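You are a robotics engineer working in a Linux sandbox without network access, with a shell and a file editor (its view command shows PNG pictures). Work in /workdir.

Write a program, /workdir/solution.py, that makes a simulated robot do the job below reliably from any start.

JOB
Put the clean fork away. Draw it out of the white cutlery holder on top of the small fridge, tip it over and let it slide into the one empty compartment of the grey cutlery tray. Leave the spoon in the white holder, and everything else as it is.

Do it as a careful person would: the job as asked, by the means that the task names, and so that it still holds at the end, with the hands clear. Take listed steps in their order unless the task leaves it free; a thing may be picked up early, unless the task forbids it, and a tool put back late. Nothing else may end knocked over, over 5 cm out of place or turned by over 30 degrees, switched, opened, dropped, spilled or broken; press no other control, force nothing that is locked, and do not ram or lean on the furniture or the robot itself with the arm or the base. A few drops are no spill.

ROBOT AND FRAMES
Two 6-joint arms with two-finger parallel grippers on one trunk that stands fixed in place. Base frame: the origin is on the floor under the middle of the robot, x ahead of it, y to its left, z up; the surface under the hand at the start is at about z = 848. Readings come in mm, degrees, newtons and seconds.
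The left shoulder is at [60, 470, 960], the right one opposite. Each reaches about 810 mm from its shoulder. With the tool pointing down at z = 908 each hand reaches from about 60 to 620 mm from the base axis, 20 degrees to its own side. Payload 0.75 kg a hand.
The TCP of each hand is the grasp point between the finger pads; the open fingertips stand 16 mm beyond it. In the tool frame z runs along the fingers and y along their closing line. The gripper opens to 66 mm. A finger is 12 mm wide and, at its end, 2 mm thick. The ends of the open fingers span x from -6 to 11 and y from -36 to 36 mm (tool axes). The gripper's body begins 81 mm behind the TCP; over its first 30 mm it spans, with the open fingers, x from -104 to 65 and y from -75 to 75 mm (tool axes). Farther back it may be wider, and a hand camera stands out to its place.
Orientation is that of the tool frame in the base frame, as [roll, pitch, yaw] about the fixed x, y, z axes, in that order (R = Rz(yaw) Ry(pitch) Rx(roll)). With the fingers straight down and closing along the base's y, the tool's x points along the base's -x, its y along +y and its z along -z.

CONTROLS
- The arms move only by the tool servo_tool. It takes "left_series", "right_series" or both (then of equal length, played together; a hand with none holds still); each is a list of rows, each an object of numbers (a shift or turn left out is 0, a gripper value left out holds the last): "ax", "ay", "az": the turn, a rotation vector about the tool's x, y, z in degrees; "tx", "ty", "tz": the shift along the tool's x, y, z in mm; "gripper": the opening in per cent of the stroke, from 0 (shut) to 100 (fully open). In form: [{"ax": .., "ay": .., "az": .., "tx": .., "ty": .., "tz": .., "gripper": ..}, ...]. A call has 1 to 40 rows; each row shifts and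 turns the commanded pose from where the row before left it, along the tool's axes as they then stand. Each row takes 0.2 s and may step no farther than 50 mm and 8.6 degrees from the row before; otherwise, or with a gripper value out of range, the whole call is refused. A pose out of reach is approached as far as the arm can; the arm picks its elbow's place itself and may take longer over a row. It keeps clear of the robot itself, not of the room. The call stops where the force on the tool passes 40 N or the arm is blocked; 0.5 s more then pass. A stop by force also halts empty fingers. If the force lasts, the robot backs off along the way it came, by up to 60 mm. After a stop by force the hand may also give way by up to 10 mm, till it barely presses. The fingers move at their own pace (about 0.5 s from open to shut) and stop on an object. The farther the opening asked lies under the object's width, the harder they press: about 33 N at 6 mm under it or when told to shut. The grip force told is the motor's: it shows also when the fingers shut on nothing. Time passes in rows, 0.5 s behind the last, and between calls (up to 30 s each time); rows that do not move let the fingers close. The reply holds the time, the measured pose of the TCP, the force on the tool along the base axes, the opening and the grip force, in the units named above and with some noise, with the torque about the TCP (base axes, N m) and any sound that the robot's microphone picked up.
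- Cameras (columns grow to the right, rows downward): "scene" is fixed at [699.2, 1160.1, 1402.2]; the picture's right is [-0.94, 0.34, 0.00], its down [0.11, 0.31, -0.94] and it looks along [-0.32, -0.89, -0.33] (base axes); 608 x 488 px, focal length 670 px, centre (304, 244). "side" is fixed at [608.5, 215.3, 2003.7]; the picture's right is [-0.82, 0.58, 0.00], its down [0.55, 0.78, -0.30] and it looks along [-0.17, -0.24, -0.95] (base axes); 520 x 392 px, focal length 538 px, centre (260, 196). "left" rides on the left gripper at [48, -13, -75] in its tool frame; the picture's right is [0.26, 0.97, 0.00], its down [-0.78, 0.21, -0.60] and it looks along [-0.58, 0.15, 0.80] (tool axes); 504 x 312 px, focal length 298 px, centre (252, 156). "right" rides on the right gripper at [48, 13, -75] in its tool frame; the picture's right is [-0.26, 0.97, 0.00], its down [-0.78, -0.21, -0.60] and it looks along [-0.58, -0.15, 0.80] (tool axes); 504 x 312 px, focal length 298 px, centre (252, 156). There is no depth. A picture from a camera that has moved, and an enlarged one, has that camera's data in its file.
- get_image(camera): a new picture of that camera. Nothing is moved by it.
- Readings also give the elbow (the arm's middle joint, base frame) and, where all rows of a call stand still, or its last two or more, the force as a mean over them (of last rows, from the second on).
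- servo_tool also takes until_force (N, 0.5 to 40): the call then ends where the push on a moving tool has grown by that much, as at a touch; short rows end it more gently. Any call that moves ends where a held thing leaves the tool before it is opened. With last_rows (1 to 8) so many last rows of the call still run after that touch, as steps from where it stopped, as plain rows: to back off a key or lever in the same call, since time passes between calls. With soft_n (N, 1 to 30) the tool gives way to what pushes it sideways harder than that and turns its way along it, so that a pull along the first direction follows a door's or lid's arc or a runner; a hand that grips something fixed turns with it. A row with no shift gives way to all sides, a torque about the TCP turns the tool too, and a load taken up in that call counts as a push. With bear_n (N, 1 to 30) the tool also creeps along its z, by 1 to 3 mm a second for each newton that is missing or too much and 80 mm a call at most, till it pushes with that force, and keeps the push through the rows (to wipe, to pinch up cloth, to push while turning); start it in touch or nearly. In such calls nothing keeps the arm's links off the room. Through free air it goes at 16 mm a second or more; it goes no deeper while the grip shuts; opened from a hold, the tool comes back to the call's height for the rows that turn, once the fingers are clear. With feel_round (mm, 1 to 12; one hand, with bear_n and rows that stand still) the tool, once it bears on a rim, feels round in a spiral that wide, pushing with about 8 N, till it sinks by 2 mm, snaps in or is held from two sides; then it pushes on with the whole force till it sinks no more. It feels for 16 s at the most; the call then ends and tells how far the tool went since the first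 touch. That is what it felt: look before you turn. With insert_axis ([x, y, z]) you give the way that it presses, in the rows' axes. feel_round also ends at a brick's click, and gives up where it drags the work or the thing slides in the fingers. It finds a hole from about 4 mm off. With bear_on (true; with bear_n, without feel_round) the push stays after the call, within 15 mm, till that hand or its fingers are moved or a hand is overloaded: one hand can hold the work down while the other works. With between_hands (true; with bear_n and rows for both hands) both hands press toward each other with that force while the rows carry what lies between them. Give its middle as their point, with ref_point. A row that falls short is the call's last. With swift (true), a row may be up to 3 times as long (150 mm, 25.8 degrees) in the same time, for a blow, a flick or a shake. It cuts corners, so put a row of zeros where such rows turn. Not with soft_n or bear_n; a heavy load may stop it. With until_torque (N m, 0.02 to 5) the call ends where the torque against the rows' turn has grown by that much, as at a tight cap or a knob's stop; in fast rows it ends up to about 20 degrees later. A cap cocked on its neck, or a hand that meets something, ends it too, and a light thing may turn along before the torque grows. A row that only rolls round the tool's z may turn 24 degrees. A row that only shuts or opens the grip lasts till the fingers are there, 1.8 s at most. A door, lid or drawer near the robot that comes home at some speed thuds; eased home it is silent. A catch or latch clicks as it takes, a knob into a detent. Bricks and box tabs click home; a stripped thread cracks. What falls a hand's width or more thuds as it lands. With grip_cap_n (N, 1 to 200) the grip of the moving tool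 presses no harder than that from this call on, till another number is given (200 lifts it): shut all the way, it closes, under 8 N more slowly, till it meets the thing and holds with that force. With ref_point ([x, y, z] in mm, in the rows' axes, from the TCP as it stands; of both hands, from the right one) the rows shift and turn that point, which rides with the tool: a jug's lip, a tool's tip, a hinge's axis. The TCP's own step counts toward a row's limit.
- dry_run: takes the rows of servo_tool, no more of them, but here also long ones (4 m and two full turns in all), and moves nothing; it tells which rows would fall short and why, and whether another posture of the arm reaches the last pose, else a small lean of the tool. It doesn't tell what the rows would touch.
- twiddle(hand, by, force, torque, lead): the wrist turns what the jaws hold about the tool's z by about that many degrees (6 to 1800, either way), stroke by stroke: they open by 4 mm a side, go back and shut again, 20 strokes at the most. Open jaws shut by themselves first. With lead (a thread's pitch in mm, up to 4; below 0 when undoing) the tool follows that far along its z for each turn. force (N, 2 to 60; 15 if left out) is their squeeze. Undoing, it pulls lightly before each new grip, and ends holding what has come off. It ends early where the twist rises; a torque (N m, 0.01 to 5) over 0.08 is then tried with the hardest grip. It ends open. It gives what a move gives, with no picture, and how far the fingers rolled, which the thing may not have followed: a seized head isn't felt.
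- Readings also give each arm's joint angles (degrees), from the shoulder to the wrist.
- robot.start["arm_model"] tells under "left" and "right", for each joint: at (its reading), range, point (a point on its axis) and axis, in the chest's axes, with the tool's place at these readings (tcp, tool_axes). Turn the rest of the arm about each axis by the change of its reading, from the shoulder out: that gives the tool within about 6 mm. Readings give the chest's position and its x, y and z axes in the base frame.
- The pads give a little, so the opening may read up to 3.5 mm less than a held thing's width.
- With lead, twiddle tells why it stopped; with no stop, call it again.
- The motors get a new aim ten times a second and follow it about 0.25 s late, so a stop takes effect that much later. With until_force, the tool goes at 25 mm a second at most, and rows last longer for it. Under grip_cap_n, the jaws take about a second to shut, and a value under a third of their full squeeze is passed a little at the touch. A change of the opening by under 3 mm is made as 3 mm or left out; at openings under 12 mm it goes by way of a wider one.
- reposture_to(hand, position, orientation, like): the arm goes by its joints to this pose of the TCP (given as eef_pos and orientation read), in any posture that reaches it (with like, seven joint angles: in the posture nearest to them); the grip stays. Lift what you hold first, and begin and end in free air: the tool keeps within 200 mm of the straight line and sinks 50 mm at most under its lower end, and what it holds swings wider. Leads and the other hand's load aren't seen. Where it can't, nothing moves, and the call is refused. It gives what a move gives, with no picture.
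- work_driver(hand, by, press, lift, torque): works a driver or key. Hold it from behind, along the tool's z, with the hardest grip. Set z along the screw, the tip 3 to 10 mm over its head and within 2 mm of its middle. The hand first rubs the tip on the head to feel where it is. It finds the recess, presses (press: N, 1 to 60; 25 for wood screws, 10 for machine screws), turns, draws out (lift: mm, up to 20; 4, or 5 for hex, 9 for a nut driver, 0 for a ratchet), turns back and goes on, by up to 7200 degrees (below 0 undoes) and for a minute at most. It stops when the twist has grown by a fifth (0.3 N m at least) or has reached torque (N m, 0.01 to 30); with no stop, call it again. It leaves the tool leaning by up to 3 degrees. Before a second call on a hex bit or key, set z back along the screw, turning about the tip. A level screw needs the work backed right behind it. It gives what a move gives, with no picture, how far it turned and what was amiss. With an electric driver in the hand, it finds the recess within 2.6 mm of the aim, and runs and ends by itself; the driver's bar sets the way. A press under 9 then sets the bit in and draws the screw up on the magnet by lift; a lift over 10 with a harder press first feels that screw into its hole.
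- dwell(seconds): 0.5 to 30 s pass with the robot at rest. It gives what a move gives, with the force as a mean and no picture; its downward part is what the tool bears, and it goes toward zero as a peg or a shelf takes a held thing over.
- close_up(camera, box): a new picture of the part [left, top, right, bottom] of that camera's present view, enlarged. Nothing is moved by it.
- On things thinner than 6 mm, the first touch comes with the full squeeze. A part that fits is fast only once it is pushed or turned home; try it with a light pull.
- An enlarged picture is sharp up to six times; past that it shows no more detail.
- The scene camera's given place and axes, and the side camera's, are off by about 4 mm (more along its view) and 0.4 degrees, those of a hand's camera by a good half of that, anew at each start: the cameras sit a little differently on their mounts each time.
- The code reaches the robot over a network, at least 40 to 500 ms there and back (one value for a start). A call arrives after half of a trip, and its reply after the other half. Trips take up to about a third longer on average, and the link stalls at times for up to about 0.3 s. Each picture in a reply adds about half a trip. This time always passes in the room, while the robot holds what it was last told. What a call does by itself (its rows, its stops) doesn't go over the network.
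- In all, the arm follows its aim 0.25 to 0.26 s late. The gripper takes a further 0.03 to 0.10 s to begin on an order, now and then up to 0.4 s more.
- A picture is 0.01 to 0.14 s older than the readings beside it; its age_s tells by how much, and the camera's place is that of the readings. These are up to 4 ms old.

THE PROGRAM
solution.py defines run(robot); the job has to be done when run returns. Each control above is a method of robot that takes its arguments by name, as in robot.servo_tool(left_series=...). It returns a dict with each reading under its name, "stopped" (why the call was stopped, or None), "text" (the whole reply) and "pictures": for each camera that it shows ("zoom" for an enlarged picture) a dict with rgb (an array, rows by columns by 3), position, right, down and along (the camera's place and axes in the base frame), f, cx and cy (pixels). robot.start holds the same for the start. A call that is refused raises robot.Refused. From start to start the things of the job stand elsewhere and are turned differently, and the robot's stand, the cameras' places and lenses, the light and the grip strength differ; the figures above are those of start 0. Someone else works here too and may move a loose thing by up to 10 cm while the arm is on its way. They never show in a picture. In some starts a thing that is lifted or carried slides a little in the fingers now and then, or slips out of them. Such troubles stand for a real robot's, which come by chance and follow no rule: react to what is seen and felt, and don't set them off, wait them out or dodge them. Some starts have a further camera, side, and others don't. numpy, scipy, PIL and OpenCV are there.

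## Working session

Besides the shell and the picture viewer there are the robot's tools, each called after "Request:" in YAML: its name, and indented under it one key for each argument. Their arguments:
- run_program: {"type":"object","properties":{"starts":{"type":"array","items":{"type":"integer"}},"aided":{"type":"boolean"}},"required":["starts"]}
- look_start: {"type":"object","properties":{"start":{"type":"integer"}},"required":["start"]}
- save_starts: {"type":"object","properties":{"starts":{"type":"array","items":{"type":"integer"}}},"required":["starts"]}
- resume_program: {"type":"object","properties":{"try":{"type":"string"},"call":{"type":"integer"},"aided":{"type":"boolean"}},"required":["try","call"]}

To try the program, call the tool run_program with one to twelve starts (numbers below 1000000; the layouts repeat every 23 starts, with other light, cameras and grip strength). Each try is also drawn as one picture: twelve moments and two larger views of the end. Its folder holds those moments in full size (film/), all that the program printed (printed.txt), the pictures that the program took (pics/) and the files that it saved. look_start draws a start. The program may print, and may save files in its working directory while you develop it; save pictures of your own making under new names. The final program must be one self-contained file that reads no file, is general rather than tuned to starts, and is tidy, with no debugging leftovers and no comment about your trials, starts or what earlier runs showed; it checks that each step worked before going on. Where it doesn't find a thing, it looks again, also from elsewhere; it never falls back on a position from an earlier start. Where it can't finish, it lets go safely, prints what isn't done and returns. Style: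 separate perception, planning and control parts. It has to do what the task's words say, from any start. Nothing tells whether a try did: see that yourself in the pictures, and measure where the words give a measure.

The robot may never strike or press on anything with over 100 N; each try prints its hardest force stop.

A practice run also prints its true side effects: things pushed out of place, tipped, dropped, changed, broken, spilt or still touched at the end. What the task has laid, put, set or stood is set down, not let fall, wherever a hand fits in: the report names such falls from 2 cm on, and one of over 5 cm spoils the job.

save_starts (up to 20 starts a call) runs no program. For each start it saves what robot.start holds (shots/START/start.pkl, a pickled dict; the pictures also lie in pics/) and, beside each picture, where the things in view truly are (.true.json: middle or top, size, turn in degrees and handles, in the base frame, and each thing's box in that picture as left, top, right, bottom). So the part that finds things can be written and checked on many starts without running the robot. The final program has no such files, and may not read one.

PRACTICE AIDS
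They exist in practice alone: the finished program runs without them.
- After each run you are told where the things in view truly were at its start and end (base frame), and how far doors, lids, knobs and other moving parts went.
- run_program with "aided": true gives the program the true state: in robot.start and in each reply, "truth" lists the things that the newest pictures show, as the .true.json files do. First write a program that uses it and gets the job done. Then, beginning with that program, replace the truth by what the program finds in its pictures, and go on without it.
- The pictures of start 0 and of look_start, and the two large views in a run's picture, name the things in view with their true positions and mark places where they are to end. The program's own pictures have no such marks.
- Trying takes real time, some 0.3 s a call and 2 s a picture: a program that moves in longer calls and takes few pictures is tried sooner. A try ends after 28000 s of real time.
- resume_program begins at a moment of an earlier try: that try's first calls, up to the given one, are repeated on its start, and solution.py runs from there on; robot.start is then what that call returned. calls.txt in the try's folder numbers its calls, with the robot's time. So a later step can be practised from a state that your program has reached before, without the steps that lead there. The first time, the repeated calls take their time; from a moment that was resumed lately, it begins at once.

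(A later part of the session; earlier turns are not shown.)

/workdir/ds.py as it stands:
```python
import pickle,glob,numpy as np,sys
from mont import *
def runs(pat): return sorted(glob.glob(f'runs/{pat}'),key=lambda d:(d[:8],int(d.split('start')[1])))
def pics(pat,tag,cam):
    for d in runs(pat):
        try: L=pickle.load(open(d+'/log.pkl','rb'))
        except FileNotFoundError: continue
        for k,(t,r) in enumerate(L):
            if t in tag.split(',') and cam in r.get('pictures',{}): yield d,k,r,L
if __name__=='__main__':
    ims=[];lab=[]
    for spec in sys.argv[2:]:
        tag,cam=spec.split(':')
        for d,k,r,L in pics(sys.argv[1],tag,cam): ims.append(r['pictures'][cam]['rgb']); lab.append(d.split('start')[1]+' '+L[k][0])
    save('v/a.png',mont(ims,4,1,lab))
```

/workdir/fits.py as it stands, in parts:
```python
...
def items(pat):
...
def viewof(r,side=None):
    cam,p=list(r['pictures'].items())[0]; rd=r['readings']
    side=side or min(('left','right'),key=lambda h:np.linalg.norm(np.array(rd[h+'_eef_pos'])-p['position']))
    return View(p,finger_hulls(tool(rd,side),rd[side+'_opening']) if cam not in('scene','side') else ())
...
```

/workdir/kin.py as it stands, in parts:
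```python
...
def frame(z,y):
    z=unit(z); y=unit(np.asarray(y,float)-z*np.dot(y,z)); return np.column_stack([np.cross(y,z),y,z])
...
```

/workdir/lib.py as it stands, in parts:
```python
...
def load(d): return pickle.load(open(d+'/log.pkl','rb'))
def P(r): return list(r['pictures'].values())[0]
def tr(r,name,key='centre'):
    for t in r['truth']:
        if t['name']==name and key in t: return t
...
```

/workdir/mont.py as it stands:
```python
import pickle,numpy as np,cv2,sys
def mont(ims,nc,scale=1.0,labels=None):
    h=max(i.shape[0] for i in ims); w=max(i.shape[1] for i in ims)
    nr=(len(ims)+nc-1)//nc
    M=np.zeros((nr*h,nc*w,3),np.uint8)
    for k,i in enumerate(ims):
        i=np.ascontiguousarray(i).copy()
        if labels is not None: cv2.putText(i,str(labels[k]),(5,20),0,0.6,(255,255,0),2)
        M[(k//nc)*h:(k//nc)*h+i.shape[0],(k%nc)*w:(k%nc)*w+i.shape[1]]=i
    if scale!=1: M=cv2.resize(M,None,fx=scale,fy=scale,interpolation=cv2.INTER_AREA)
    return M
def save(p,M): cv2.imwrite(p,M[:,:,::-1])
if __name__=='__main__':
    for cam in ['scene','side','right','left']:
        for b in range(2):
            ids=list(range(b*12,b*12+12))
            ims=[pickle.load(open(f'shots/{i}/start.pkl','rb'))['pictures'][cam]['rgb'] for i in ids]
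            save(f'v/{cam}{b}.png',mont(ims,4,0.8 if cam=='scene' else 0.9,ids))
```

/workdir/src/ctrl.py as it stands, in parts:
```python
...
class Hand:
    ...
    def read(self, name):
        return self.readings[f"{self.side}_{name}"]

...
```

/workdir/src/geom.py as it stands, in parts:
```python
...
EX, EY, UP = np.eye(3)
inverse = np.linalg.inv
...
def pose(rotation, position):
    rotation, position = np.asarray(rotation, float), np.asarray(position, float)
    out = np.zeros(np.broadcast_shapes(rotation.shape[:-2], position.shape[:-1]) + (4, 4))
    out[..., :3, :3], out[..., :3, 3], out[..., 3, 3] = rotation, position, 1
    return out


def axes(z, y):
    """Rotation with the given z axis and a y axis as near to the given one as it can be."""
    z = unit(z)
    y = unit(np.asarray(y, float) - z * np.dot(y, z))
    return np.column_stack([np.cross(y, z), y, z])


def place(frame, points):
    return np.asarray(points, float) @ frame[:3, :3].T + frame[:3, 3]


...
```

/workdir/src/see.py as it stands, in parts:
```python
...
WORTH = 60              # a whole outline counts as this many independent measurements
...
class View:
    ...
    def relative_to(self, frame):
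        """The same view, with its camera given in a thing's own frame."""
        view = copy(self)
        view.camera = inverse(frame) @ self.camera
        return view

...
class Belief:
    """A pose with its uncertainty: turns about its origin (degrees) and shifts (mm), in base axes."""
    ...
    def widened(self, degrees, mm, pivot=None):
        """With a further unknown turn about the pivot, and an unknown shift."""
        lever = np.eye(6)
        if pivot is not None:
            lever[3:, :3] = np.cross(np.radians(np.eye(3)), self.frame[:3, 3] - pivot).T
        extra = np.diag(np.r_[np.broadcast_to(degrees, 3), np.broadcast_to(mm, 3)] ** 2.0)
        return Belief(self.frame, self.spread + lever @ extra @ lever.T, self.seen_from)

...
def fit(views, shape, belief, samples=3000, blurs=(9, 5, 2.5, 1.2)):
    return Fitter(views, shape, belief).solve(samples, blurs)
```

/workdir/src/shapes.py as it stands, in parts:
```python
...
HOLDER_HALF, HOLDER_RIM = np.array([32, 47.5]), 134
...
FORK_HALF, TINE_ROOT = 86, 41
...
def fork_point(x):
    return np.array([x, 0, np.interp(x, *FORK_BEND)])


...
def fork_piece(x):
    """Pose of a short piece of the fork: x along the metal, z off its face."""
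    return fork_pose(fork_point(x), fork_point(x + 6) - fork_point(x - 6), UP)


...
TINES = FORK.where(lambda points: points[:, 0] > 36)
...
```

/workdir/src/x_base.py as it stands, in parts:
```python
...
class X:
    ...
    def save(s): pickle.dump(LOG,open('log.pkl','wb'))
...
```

View /workdir/v/a.png

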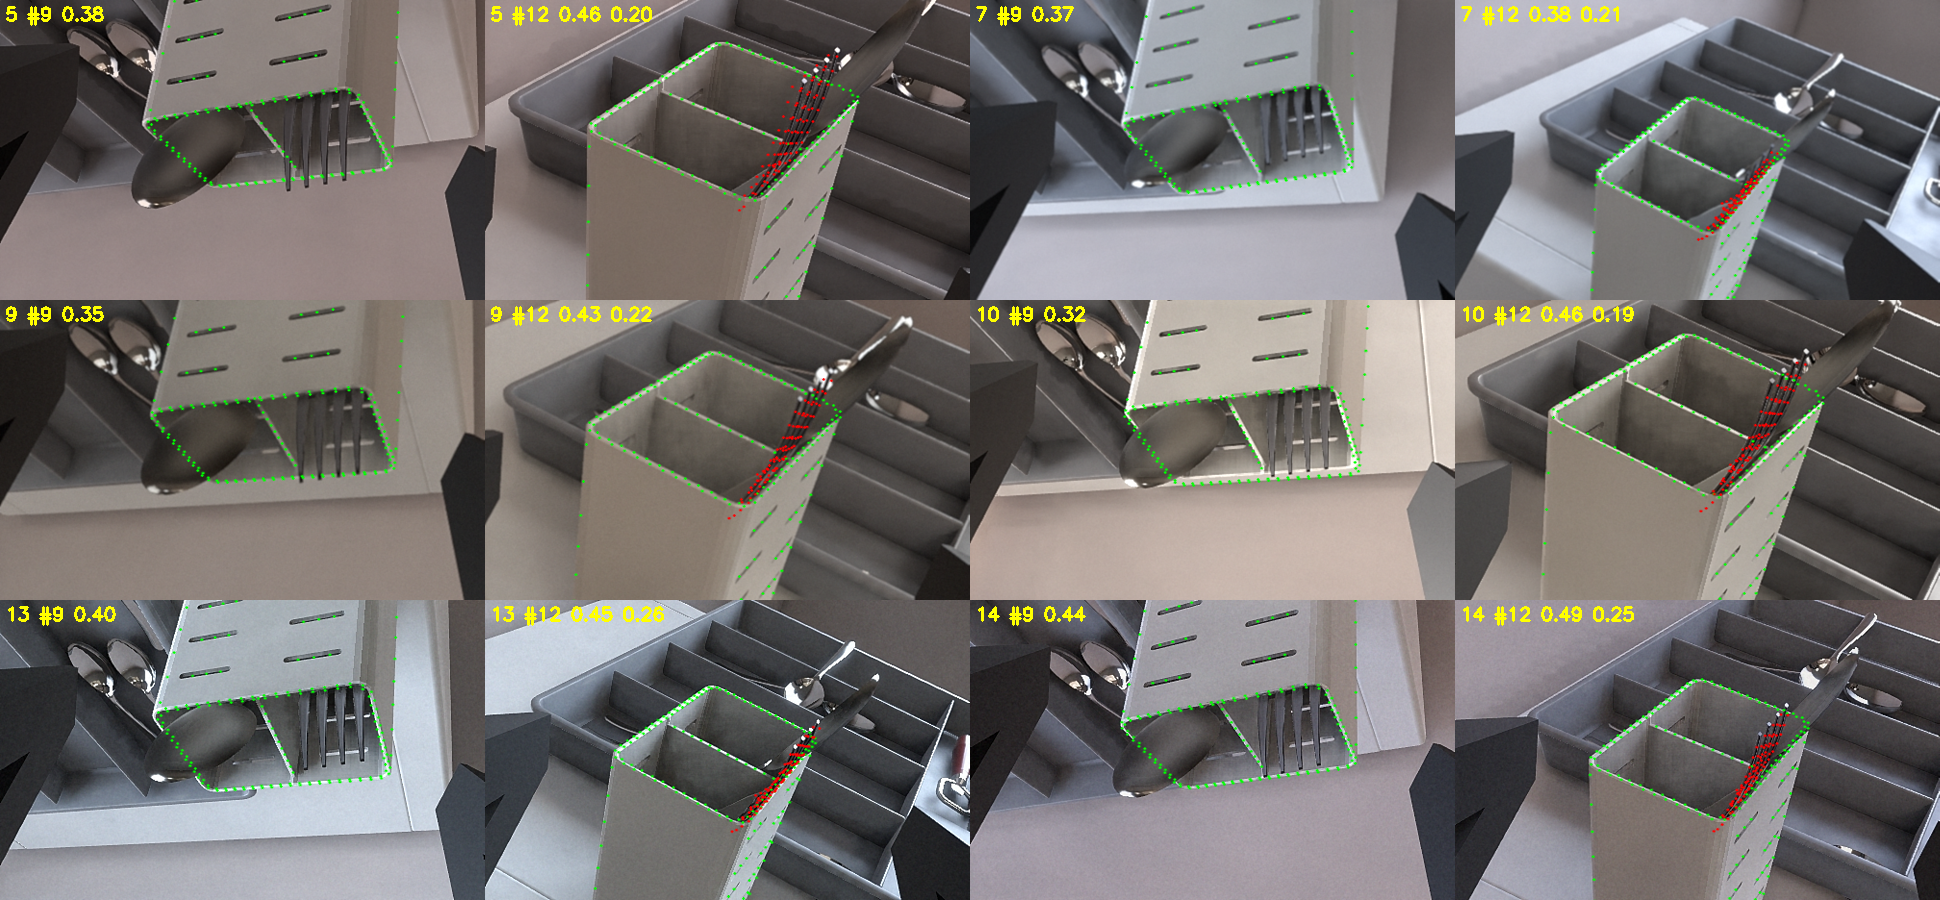

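```bash
cd /workdir; ls runs/012_start40/pics | grep png | tr '\n' ' '; cat runs/012_start40/calls.txt | tail -8 | cut -c1-250; python3 - <<'E'
from lib import *
L=load('runs/012_start40')
ims=[];lab=[]
for tag,r in L:
    if tag not in('fit','start') and r.get('pictures') and r['n']>=18:
        ims.append(np.ascontiguousarray(cv2.resize(P(r)['rgb'],(504,312)))); lab.append(str(r['n']))
    if tag not in('fit','start') and r['n']==24: print(r['text']); print({k:v for k,v in r.items() if k not in('text','truth','pictures')})
save('v/a.png',mont(ims,4,1,lab))
E
```

```text
000_left.png 000_right.png 000_scene.png 000_side.png 002_right.png 005_right.png 008_left.png 010_left.png 011_zoom.png 014_left.png 015_zoom.png 018_left.png 020_left.png 022_left.png 025_left.png 028_left.png 032_scene.png 033_side.png 034_left.png 035_right.png 22 36.3 s servo_tool
23 36.4 s get_image
24 39.1 s servo_tool
25 41.2 s dwell
26 41.4 s get_image
27 41.8 s get_image
28 42.0 s get_image
29 42.2 s get_image
time: 39.1
left_eef_pos: [510.5, 139.4, 1092.9]
left_orientation: [-148.3, -71.1, -114.8]
left_wrist_force: [1.2, -0.6, 1.0]
left_torque: [0.17, -0.07, 0.16]
left_opening: 0.0
left_grip_force: 15.5
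left_joint angles: [18.4, 19.3, 0.0, 85.3, 79.6, 60.8, 71.7]
left_elbow: [207.0, 421.0, 1223.0]
right_eef_pos: [225.8, -206.4, 1100.5]
right_orientation: [-179.5, 7.8, -164.8]
right_wrist_force: [1.6, 2.0, 2.6]
right_torque: [-0.33, 0.09, -0.02]
right_opening: 66.0
right_grip_force: 0.0
right_joint angles: [61.6, -12.1, 0.0, 95.9, -5.9, 91.2, 46.0]
right_elbow: [58.1, -474.0, 1266.1]
left joints allow a turn about the tool's z of: [240.0, -100.0]
chest position: [-0.1, -0.1, 960.1]
chest axes: [[1.0, 0.0, 0.0], [0.0, 1.0, 0.0], [0.0, 0.0, 1.0]]
stopped in row 5 (left hand): the held thing left the tool; the commanded pose is now the measured one
{'stopped': 'stopped in row 5 (left hand): the held thing left the tool; the commanded pose is now the measured one', 'time': 39.1, 'left_eef_pos': [510.5, 139.4, 1092.9], 'left_orientation': [-148.3, -71.1, -114.8], 'left_wrist_force': [1.2, -0.6, 1.0], 'left_torque': [0.17, -0.07, 0.16], 'left_opening': 0.0, 'left_grip_force': 15.5, 'left_joint angles': [18.4, 19.3, 0.0, 85.3, 79.6, 60.8, 71.7], 'left_elbow': [207.0, 421.0, 1223.0], 'right_eef_pos': [225.8, -206.4, 1100.5], 'right_orientation': [-179.5, 7.8, -164.8], 'right_wrist_force': [1.6, 2.0, 2.6], 'right_torque': [-0.33, 0.09, -0.02], 'right_opening': 66.0, 'right_grip_force': 0.0, 'right_joint angles': [61.6, -12.1, 0.0, 95.9, -5.9, 91.2, 46.0], 'right_elbow': [58.1, -474.0, 1266.1], "left joints allow a turn about the tool's z of": [240.0, -100.0], 'chest position': [-0.1, -0.1, 960.1], 'chest axes': [[1.0, 0.0, 0.0], [0.0, 1.0, 0.0], [0.0, 0.0, 1.0]], 'stopped in row 5 (left hand)': 'the held thing left the tool; the commanded pose is now the measured one', 'n': 24}
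```

View /workdir/v/a.png

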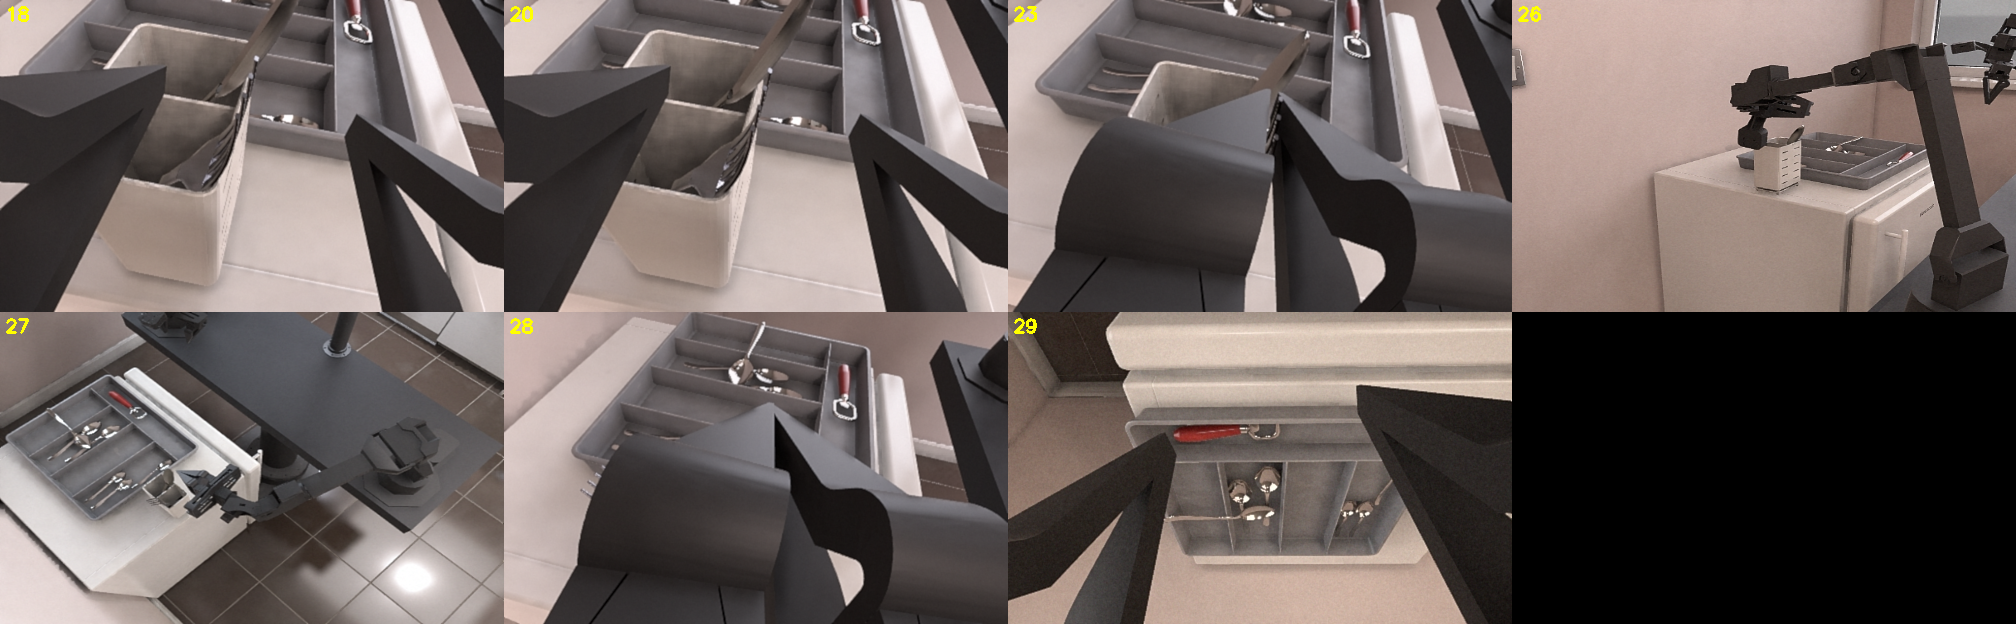

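```bash
cd /workdir; cat ds.py | head -30; cat > t30.py <<'E'
from lib import *
from fits import items, viewof
import sys
def rimviews(pat):
    out={}
    for d,tag,r,fits in items(pat):
        if tag.startswith('rim_closely'):
            out.setdefault(d,[]).append(viewof(r,'left').relative_to(fits[0]['frame']))
    return out
if __name__=='__main__':
  for d,tag,r,fits in items('01[12]*'):
    T=[f for f in fits if f['shape']=='TINES']
    if T:
        s=''
        for f in T[:2]:
            F=f['frame']; s+=' | g %.2f foot %s rim %s tip %s face %s'%(f['gain'],place(F,fork_point(-86)).round().astype(int),place(F,fork_point(45)).round().astype(int),place(F,fork_point(86)).round().astype(int),(100*(F@fork_piece(66))[:3,2]).round().astype(int))
        print(d[-2:],s)
E
python3 t30.py; python3 - <<'E'
from lib import *
from ds import runs
for d in runs('01[12]*'):
    L=[(t,r) for t,r in load(d) if t not in('fit','start')]
    gf=[(r['left_grip_force'],r['left_opening']) for t,r in L if t.startswith('draw_out:704')]
    z=[(tr(r,'fork'),tr(r,'cutlery tray','size') ) for t,r in L if t.startswith('lay_down:766')]
    e=[tr(r,'fork') for t,r in L if t.startswith('inspect:773')]
    rz=[r['readings']['right_eef_pos'][2] for t,r in L if t.startswith('lay_down:766')]
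    if z: print(d[-2:],gf,'release',z[0][0]['centre'],z[0][0]['tilt'],rz,'end',e[0]['centre'],e[0]['tilt'])
    else: print(d[-2:],gf)
E
```

```text
import pickle,glob,numpy as np,sys
from mont import *
def runs(pat): return sorted(glob.glob(f'runs/{pat}'),key=lambda d:(d[:8],int(d.split('start')[1])))
def pics(pat,tag,cam):
    for d in runs(pat):
        try: L=pickle.load(open(d+'/log.pkl','rb'))
        except FileNotFoundError: continue
        for k,(t,r) in enumerate(L):
            if t in tag.split(',') and cam in r.get('pictures',{}): yield d,k,r,L
if __name__=='__main__':
    ims=[];lab=[]
    for spec in sys.argv[2:]:
        tag,cam=spec.split(':')
        for d,k,r,L in pics(sys.argv[1],tag,cam): ims.append(r['pictures'][cam]['rgb']); lab.append(d.split('start')[1]+' '+L[k][0])
    save('v/a.png',mont(ims,4,1,lab))
t5  | g 0.20 foot [21 11 17] rim [-29  31 136] tip [-37  38 177] face [98 -5 21] | g 0.18 foot [15  4 16] rim [-29  32 136] tip [-51  41 170] face [-84   5 -54]
t7  | g 0.21 foot [37 13 22] rim [-29  32 134] tip [-42  39 173] face [95  2 33] | g 0.21 foot [-3 12 10] rim [-30  32 137] tip [-47  40 174] face [-91   6 -41]
t9  | g 0.22 foot [27 15 18] rim [-29  32 136] tip [-39  38 176] face [97  5 24] | g 0.18 foot [ 6  9 13] rim [-30  33 137] tip [-50  40 173] face [-88   0 -47]
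10  | g 0.19 foot [29 14 17] rim [-28  31 134] tip [-38  37 174] face [97  6 24] | g 0.15 foot [ 7 14 15] rim [-33  32 139] tip [-53  39 175] face [-88   1 -48]
13  | g 0.26 foot [24 13 18] rim [-30  32 136] tip [-40  38 176] face [97  1 23] | g 0.24 foot [-3 10 11] rim [-31  32 137] tip [-47  39 175] face [-91   3 -40]
14  | g 0.25 foot [27 15 18] rim [-29  32 135] tip [-40  38 175] face [97  5 24] | g 0.24 foot [ 0  9 13] rim [-32  33 138] tip [-49  41 174] face [-90   5 -44]
40  | g 0.24 foot [21 17 18] rim [-32  33 137] tip [-40  39 177] face [98  0 21] | g 0.19 foot [ 5  4 15] rim [-30  32 138] tip [-50  41 174] face [-89  -3 -46]
41  | g 0.24 foot [23 16 17] rim [-30  33 136] tip [-39  38 176] face [98  2 22] | g 0.19 foot [ 0  5 13] rim [-30  32 137] tip [-47  41 174] face [-91  -1 -42]
42  | g 0.23 foot [24 14 18] rim [-30  33 136] tip [-39  39 176] face [97  3 22] | g 0.19 foot [ 4  8 14] rim [-31  33 138] tip [-50  41 175] face [-89  -1 -46]
43  | g 0.22 foot [27 17 18] rim [-29  32 135] tip [-39  38 175] face [97  6 23] | g 0.19 foot [16  3 14] rim [-28  31 134] tip [-49  41 169] face [-84   7 -53]
44  | g 0.22 foot [25 14 18] rim [-29  32 136] tip [-39  38 176] face [97  1 23] | g 0.22 foot [ 6  7 12] rim [-29  32 135] tip [-47  40 172] face [-88   8 -47]
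45  | g 0.24 foot [26 14 18] rim [-30  32 135] tip [-40  38 175] face [97  3 24] | g 0.21 foot [ 3  6 13] rim [-31  32 137] tip [-49  41 173] face [-89   2 -45]
46  | g 0.22 foot [27 11 20] rim [-30  32 136] tip [-40  39 176] face [97 -1 25] | g 0.17 foot [12  3 17] rim [-31  32 137] tip [-52  42 172] face [-85   4 -52]
47  | g 0.17 foot [23 11 18] rim [-29  32 136] tip [-38  38 177] face [ 97 -11  23] | g 0.18 foot [14  4 15] rim [-30  32 136] tip [-51  41 171] face [-84   9 -53]
48  | g 0.24 foot [25 14 18] rim [-30  33 136] tip [-39  39 176] face [97  2 23] | g 0.21 foot [-4  8 13] rim [-32  33 138] tip [-48  41 176] face [-91   6 -41]
49  | g 0.25 foot [28 15 19] rim [-30  33 135] tip [-41  39 175] face [96  1 26] | g 0.21 foot [-3 11 10] rim [-30  32 136] tip [-47  40 174] face [-91   3 -40]
50  | g 0.19 foot [26 17 18] rim [-29  32 135] tip [-39  38 176] face [97  4 23] | g 0.17 foot [ 8  0 14] rim [-29  31 136] tip [-48  41 171] face [-86  10 -49]
51  | g 0.22 foot [27 13 19] rim [-29  32 136] tip [-39  39 176] face [97  3 25] | g 0.19 foot [15  5 18] rim [-31  32 138] tip [-52  42 172] face [-84   4 -54]
t5 [(25.6, 2.8)] release [648.0, -165.0, 875.0] 96 [881.9] end [645.0, -170.0, 861.0] 140
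t7 [(25.4, 2.9)] release [610.0, -92.0, 874.0] 110 [874.9] end [607.0, -93.0, 861.0] 125
t9 [(32.9, 2.9)] release [583.0, -167.0, 874.0] 95 [873.4] end [581.0, -169.0, 861.0] 125
10 [(32.8, 2.7)] release [621.0, -212.0, 870.0] 91 [876.2] end [620.0, -215.0, 861.0] 125
13 [(32.9, 2.6)] release [618.0, -172.0, 874.0] 93 [882.9] end [616.0, -177.0, 861.0] 140
14 [(33.2, 2.6)] release [661.0, -126.0, 875.0] 114 [877.8] end [660.0, -129.0, 861.0] 178
40 [(19.9, 3.0)]
41 [(29.2, 2.6)] release [559.0, -121.0, 876.0] 92 [883.4] end [556.0, -129.0, 861.0] 140
42 [(27.3, 2.7)] release [542.0, -125.0, 866.0] 89 [868.1] end [535.0, -131.0, 861.0] 178
43 [(28.7, 2.6)] release [619.0, -224.0, 876.0] 92 [884.7] end [616.0, -226.0, 861.0] 125
44 [(33.0, 2.9)] release [578.0, -117.0, 871.0] 91 [879.1] end [576.0, -120.0, 861.0] 125
45 [(33.1, 2.8)] release [554.0, -120.0, 877.0] 89 [876.5] end [553.0, -128.0, 861.0] 125
46 [(22.7, 3.0)] release [545.0, -123.0, 870.0] 90 [877.2] end [544.0, -126.0, 861.0] 125
47 [(32.8, 2.7)] release [524.0, -116.0, 875.0] 89 [881.6] end [525.0, -125.0, 861.0] 178
48 [(33.2, 2.8)] release [527.0, -170.0, 877.0] 92 [882.4] end [525.0, -177.0, 861.0] 125
49 [(33.2, 2.6)] release [613.0, -87.0, 876.0] 113 [877.4] end [607.0, -90.0, 861.0] 125
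50 [(23.6, 2.9)] release [544.0, -171.0, 877.0] 89 [883.3] end [542.0, -178.0, 861.0] 125
51 [(22.0, 2.8)] release [650.0, -168.0, 876.0] 96 [885.6] end [648.0, -170.0, 861.0] 178
```

```bash
cd /workdir; cat > t31.py <<'E'
from t30 import *
def standing(sy=1.2):
    own=fork_point(45)-fork_point(-FORK_HALF)
    for cell, lean, flip in product((1, -1), repeat=3):
        foot, head = np.array([-25*lean, 20*cell, 18]), np.array([29*lean, 26*cell, HOLDER_RIM+1])
        rotation = axes(head-foot, flip*EX) @ axes(own, UP).T
        yield Belief(pose(rotation, head - rotation @ fork_point(45)), np.full(6,0.5)).widened((5, sy, 10), (1.5, 6, 2.5), head)
for d,views in rimviews('01[12]*').items():
    t=time.time(); out=[]
    for b in standing():
        f=fit(views,TINES,b,blurs=(9,5,2.5,1.5))
        o=np.r_[rv(f.frame@inverse(b.frame)),f.frame[:3,3]-b.frame[:3,3]]
        out.append((f.gain,f.gain-0.5*o@inverse(b.spread)@o/WORTH/2,f))
    F=max(out,key=lambda o:o[1])[2].frame
    print(d[-2:],' '.join('%.2f/%.2f'%o[:2] for o in out),place(F,fork_point(-86)).round(),(F@fork_piece(66))[:3,3].round(),(100*(F@fork_piece(66))[:3,2]).round(),'%.1f'%(time.time()-t))
E
python3 t31.py; grep -A1 'lay_down\|inspect' runs/012_start49/trace.txt | grep -v 'fit\|^--' | cut -c1-150 | tail -22
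```

```text
t5 0.04/0.02 0.04/0.02 0.20/0.18 0.18/0.16 0.03/0.02 0.04/0.02 0.12/0.07 0.10/0.09 [28. 13. 19.] [-35.  35. 156.] [97.  2. 25.] 1.5
t7 0.03/0.02 0.03/0.01 0.20/0.19 0.13/0.11 0.03/0.02 0.02/0.01 0.06/0.04 0.11/0.08 [25. 15. 17.] [-37.  36. 155.] [97.  3. 23.] 1.5
t9 0.05/0.03 0.04/0.03 0.22/0.21 0.16/0.12 0.03/0.02 0.03/0.01 0.10/0.07 0.08/0.07 [27. 16. 18.] [-35.  35. 155.] [97.  5. 24.] 1.5
10 0.04/0.02 0.01/0.01 0.18/0.17 0.13/0.12 0.02/0.02 0.02/0.02 0.13/0.08 0.11/0.09 [27. 14. 17.] [-34.  34. 154.] [97.  5. 23.] 1.5
13 0.03/0.02 0.03/0.02 0.26/0.25 0.17/0.15 0.03/0.02 0.03/0.02 0.07/0.02 0.09/0.07 [25. 13. 17.] [-36.  35. 155.] [97.  1. 24.] 1.5
14 0.04/0.02 0.03/0.02 0.25/0.24 0.15/0.13 0.04/0.02 0.03/0.02 0.14/0.08 0.12/0.10 [27. 16. 17.] [-36.  35. 155.] [97.  5. 24.] 1.3
40 0.03/0.02 0.04/0.02 0.23/0.21 0.15/0.13 0.03/0.02 0.03/0.02 0.08/0.04 0.05/0.05 [24. 17. 18.] [-37.  36. 156.] [97.  5. 23.] 1.4
41 0.04/0.02 0.04/0.03 0.23/0.22 0.14/0.12 0.03/0.01 0.02/0.01 0.11/0.06 0.10/0.07 [26. 14. 17.] [-35.  35. 155.] [97. -4. 24.] 1.4
42 0.03/0.02 0.03/0.02 0.22/0.21 0.11/0.09 0.03/0.02 0.02/0.02 0.14/0.08 0.08/0.05 [25. 15. 17.] [-35.  36. 155.] [97.  6. 23.] 1.4
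43 0.03/0.01 0.04/0.02 0.21/0.20 0.18/0.15 0.03/0.01 0.03/0.01 0.11/0.07 0.08/0.07 [27. 17. 17.] [-35.  35. 155.] [97.  5. 24.] 1.5
44 0.03/0.02 0.03/0.02 0.21/0.20 0.18/0.15 0.03/0.01 0.03/0.02 0.12/0.05 0.08/0.04 [26. 14. 18.] [-35.  35. 155.] [97.  1. 24.] 1.6
45 0.03/0.01 0.03/0.02 0.24/0.23 0.14/0.11 0.03/0.02 0.02/0.01 0.06/0.04 0.09/0.04 [26. 16. 17.] [-36.  35. 155.] [97.  3. 24.] 1.8
46 0.03/0.02 0.04/0.02 0.21/0.20 0.15/0.12 0.03/0.02 0.03/0.02 0.10/0.07 0.10/0.09 [27. 12. 20.] [-36.  36. 156.] [97.  1. 25.] 1.7
47 0.04/0.02 0.04/0.03 0.19/0.18 0.16/0.14 0.03/0.01 0.03/0.02 0.11/0.09 0.10/0.09 [24. 10. 18.] [-34.  35. 156.] [97. -7. 23.] 1.8
48 0.04/0.02 0.03/0.02 0.23/0.22 0.13/0.10 0.03/0.02 0.02/0.01 0.07/0.03 0.08/0.08 [25. 15. 18.] [-36.  35. 155.] [97.  2. 24.] 1.8
49 0.04/0.02 0.04/0.02 0.25/0.24 0.13/0.11 0.02/0.01 0.03/0.01 0.06/0.05 0.11/0.07 [25. 15. 17.] [-36.  36. 155.] [97. -2. 24.] 1.9
50 0.04/0.03 0.04/0.03 0.19/0.18 0.15/0.13 0.03/0.02 0.03/0.02 0.14/0.08 0.11/0.09 [26. 15. 18.] [-35.  35. 155.] [97.  3. 23.] 1.8
51 0.04/0.02 0.04/0.02 0.21/0.20 0.19/0.17 0.03/0.02 0.03/0.02 0.08/0.07 0.11/0.09 [26. 14. 18.] [-36.  35. 156.] [97.  3. 24.] 1.8
59 lay_down:754 get_image [('fork', [498, -23, 1142], 122, 77), ('y tray', [610, -138, 870], 90, 0), ('holder', [609, 148, 914], 91, 5)]
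60 T81 lay_down:755 right [ 500  -81 1106] op 0.0 F [21 10 -2]
61 T89 lay_down:756 right [ 444 -125 1063] op 0.0 F [17 16  6]
62 lay_down:757 get_image [('fork', [482, -126, 1059], 6, 107), ('y tray', [610, -138, 870], 90, 0), ('holder', [609, 148, 914], 91, 5)]
63 T92 lay_down:758 right [496 -97 984] op 0.0 F [-16 -12  -4]
64 lay_down:759 get_image [('fork', [533, -97, 981], 7, 109), ('y tray', [610, -138, 870], 90, 0), ('holder', [609, 148, 914], 91, 5)]
65 T95 lay_down:761 right [577 -90 932] op 0.0 F [-23 -17  -5]
66 T96 lay_down:762 right [577 -92 933] op 0.0 F [-18 -13  -4]
67 lay_down:763 get_image [('fork', [615, -91, 930], 8, 109), ('y tray', [610, -138, 870], 90, 0), ('holder', [609, 148, 914], 91, 5)]
68 T98 lay_down:764 right [576 -86 884] op 0.0 F [5 3 6]
69 T99 lay_down:765 right [575 -87 877] op 0.0 F [7 6 6]
70 lay_down:766 get_image [('fork', [613, -87, 876], 7, 113), ('y tray', [610, -138, 870], 90, 0), ('holder', [609, 148, 914], 91, 5)]
71 T101 lay_down:767 right [574 -87 876] op 24.0 F [5 4 6]
72 T103 lay_down:768 right [ 534 -117  961] op 24.0 F [20 15  0]
73 T105 inspect:772 right [ 472 -104 1010] op 66.0 F [ -6  -6 -10]
74 inspect:773 get_image [('fork', [607, -90, 861], 8, 125), ('y tray', [607, -140, 870], 91, 0), ('holder', [609, 148, 914], 91, 5)]
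75 inspect:775 close_up [('fork', [607, -90, 861], 8, 125), ('y tray', [607, -140, 870], 91, 0), ('holder', [609, 148, 914], 91, 5)]
```

```bash
cd /workdir; cat > t32.py <<'E'
from t30 import *
def standing(sy=1.2):
    own=fork_point(45)-fork_point(-FORK_HALF)
    for cell, lean, flip in product((1, -1), repeat=3):
        foot, head = np.array([-25*lean, 20*cell, 18]), np.array([29*lean, 26*cell, HOLDER_RIM+1])
        rotation = axes(head-foot, flip*EX) @ axes(own, UP).T
        yield Belief(pose(rotation, head - rotation @ fork_point(45)), np.full(6,0.5)).widened((5, sy, 10), (1.5, 6, 2.5), head)
V={}
for d,tag,r,fits in items('01[12]*'):
    if tag.startswith('rim_closely') or tag.startswith('draw_out:686') or tag.startswith('draw_out:691'):
        V.setdefault(d,[]).append(viewof(r,'left').relative_to(fits[0]['frame']))
for d,v in V.items():
    s=''
    S=list(standing())
    g=[fit([v[0]],TINES,b,blurs=(9,5,2.5,1.5)).gain for b in S]
    s+=' front '+' '.join('%.2f'%x for x in g)
    for sel in([0,2],[0,3],[0,1,2]):
        g=[fit([v[i] for i in sel],TINES,b,blurs=(9,5,2.5,1.5) if 1 else 0).gain for b in S[2:4]]
        s+=' | %.2f %.2f'%tuple(g)
    print(d[-2:],s,[v[i].camera[:3,3].round().astype(int).tolist() for i in(1,2)])
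E
python3 t32.py
```

```text
bash:  3873 Killed                     python3 t32.py
```

```bash
cd /workdir; python3 - <<'E'
s=open('t32.py').read()
s=s.replace("""V={}
for d,tag,r,fits in items('01[12]*'):
    if tag.startswith('rim_closely') or tag.startswith('draw_out:686') or tag.startswith('draw_out:691'):
        V.setdefault(d,[]).append(viewof(r,'left').relative_to(fits[0]['frame']))
for d,v in V.items():
""","""from ds import runs
for d in runs('01[12]*'):
    v=[viewof(r,'left').relative_to(fits[0]['frame']) for _,tag,r,fits in items(d[5:]) if tag.startswith(('rim_closely','draw_out:686','draw_out:691'))]
""")
open('t32.py','w').write(s)
E
python3 t32.py; free -m
```

```text
t5  front 0.05 0.05 0.25 0.24 0.03 0.03 0.07 0.14 | 0.21 0.18 | 0.28 0.14 | 0.19 0.13 [[-94, 220, 257], [-75, 188, 284]]
t7  front 0.01 0.01 0.23 0.22 0.02 0.01 0.06 0.17 | 0.21 0.15 | 0.25 0.14 | 0.18 0.07 [[-83, 210, 291], [-51, 185, 284]]
t9  front 0.04 0.05 0.25 0.16 0.03 0.02 0.07 0.05 | 0.22 0.18 | 0.22 0.12 | 0.20 0.09 [[-85, 217, 256], [-47, 196, 271]]
10  front 0.03 0.03 0.21 0.15 0.03 0.03 0.07 0.06 | 0.23 0.13 | 0.22 0.10 | 0.20 0.09 [[-89, 217, 255], [-56, 191, 278]]
13  front 0.03 0.03 0.31 0.27 0.04 0.03 0.06 0.10 | 0.26 0.16 | 0.28 0.16 | 0.24 0.12 [[-68, 213, 265], [-43, 201, 263]]
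14  front 0.04 0.04 0.27 0.24 0.03 0.03 0.07 0.10 | 0.26 0.17 | 0.29 0.14 | 0.24 0.11 [[-92, 208, 275], [-56, 195, 269]]
40  front 0.03 0.02 0.29 0.22 0.01 0.02 0.09 0.08 | 0.25 0.18 | 0.28 0.17 | 0.21 0.13 [[-80, 237, 263], [-56, 194, 270]]
41  front 0.03 0.04 0.27 0.22 0.01 0.02 0.07 0.14 | 0.27 0.17 | 0.24 0.13 | 0.24 0.13 [[-79, 224, 287], [-47, 203, 269]]
42  front 0.04 0.04 0.24 0.16 0.03 0.03 0.08 0.09 | 0.23 0.16 | 0.22 0.12 | 0.22 0.11 [[-83, 211, 277], [-43, 198, 271]]
43  front 0.01 0.01 0.26 0.22 0.01 0.01 0.07 0.06 | 0.21 0.20 | 0.23 0.13 | 0.20 0.13 [[-86, 216, 254], [-43, 196, 279]]
44  front 0.03 0.03 0.26 0.28 0.03 0.03 0.07 0.12 | 0.21 0.18 | 0.23 0.17 | 0.20 0.12 [[-78, 228, 266], [-62, 191, 273]]
45  front 0.03 0.04 0.24 0.22 0.03 0.03 0.07 0.11 | 0.24 0.16 | 0.24 0.12 | 0.22 0.10 [[-85, 224, 271], [-51, 193, 270]]
46  front 0.03 0.03 0.28 0.21 0.03 0.03 0.07 0.14 | 0.22 0.20 | 0.26 0.13 | 0.19 0.10 [[-99, 204, 261], [-39, 187, 285]]
47  front 0.05 0.04 0.25 0.24 0.01 0.02 0.07 0.09 | 0.22 0.12 | 0.23 0.13 | 0.20 0.12 [[-93, 211, 259], [-59, 190, 278]]
48  front 0.03 0.02 0.25 0.17 0.01 0.01 0.10 0.12 | 0.27 0.17 | 0.26 0.11 | 0.24 0.12 [[-82, 215, 267], [-52, 193, 270]]
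49  front 0.01 0.01 0.25 0.22 0.01 0.01 0.06 0.15 | 0.21 0.15 | 0.20 0.12 | 0.22 0.12 [[-79, 205, 294], [-48, 188, 281]]
50  front 0.05 0.05 0.21 0.20 0.03 0.03 0.09 0.14 | 0.20 0.13 | 0.23 0.12 | 0.17 0.09 [[-85, 226, 266], [-48, 191, 279]]
51  front 0.04 0.04 0.28 0.27 0.03 0.03 0.07 0.08 | 0.23 0.11 | 0.27 0.15 | 0.21 0.12 [[-90, 215, 252], [-64, 186, 280]]
               total        used        free      shared  buff/cache   available
Mem:            3984         305        3401          13         496        3679
Swap:              0           0           0
```

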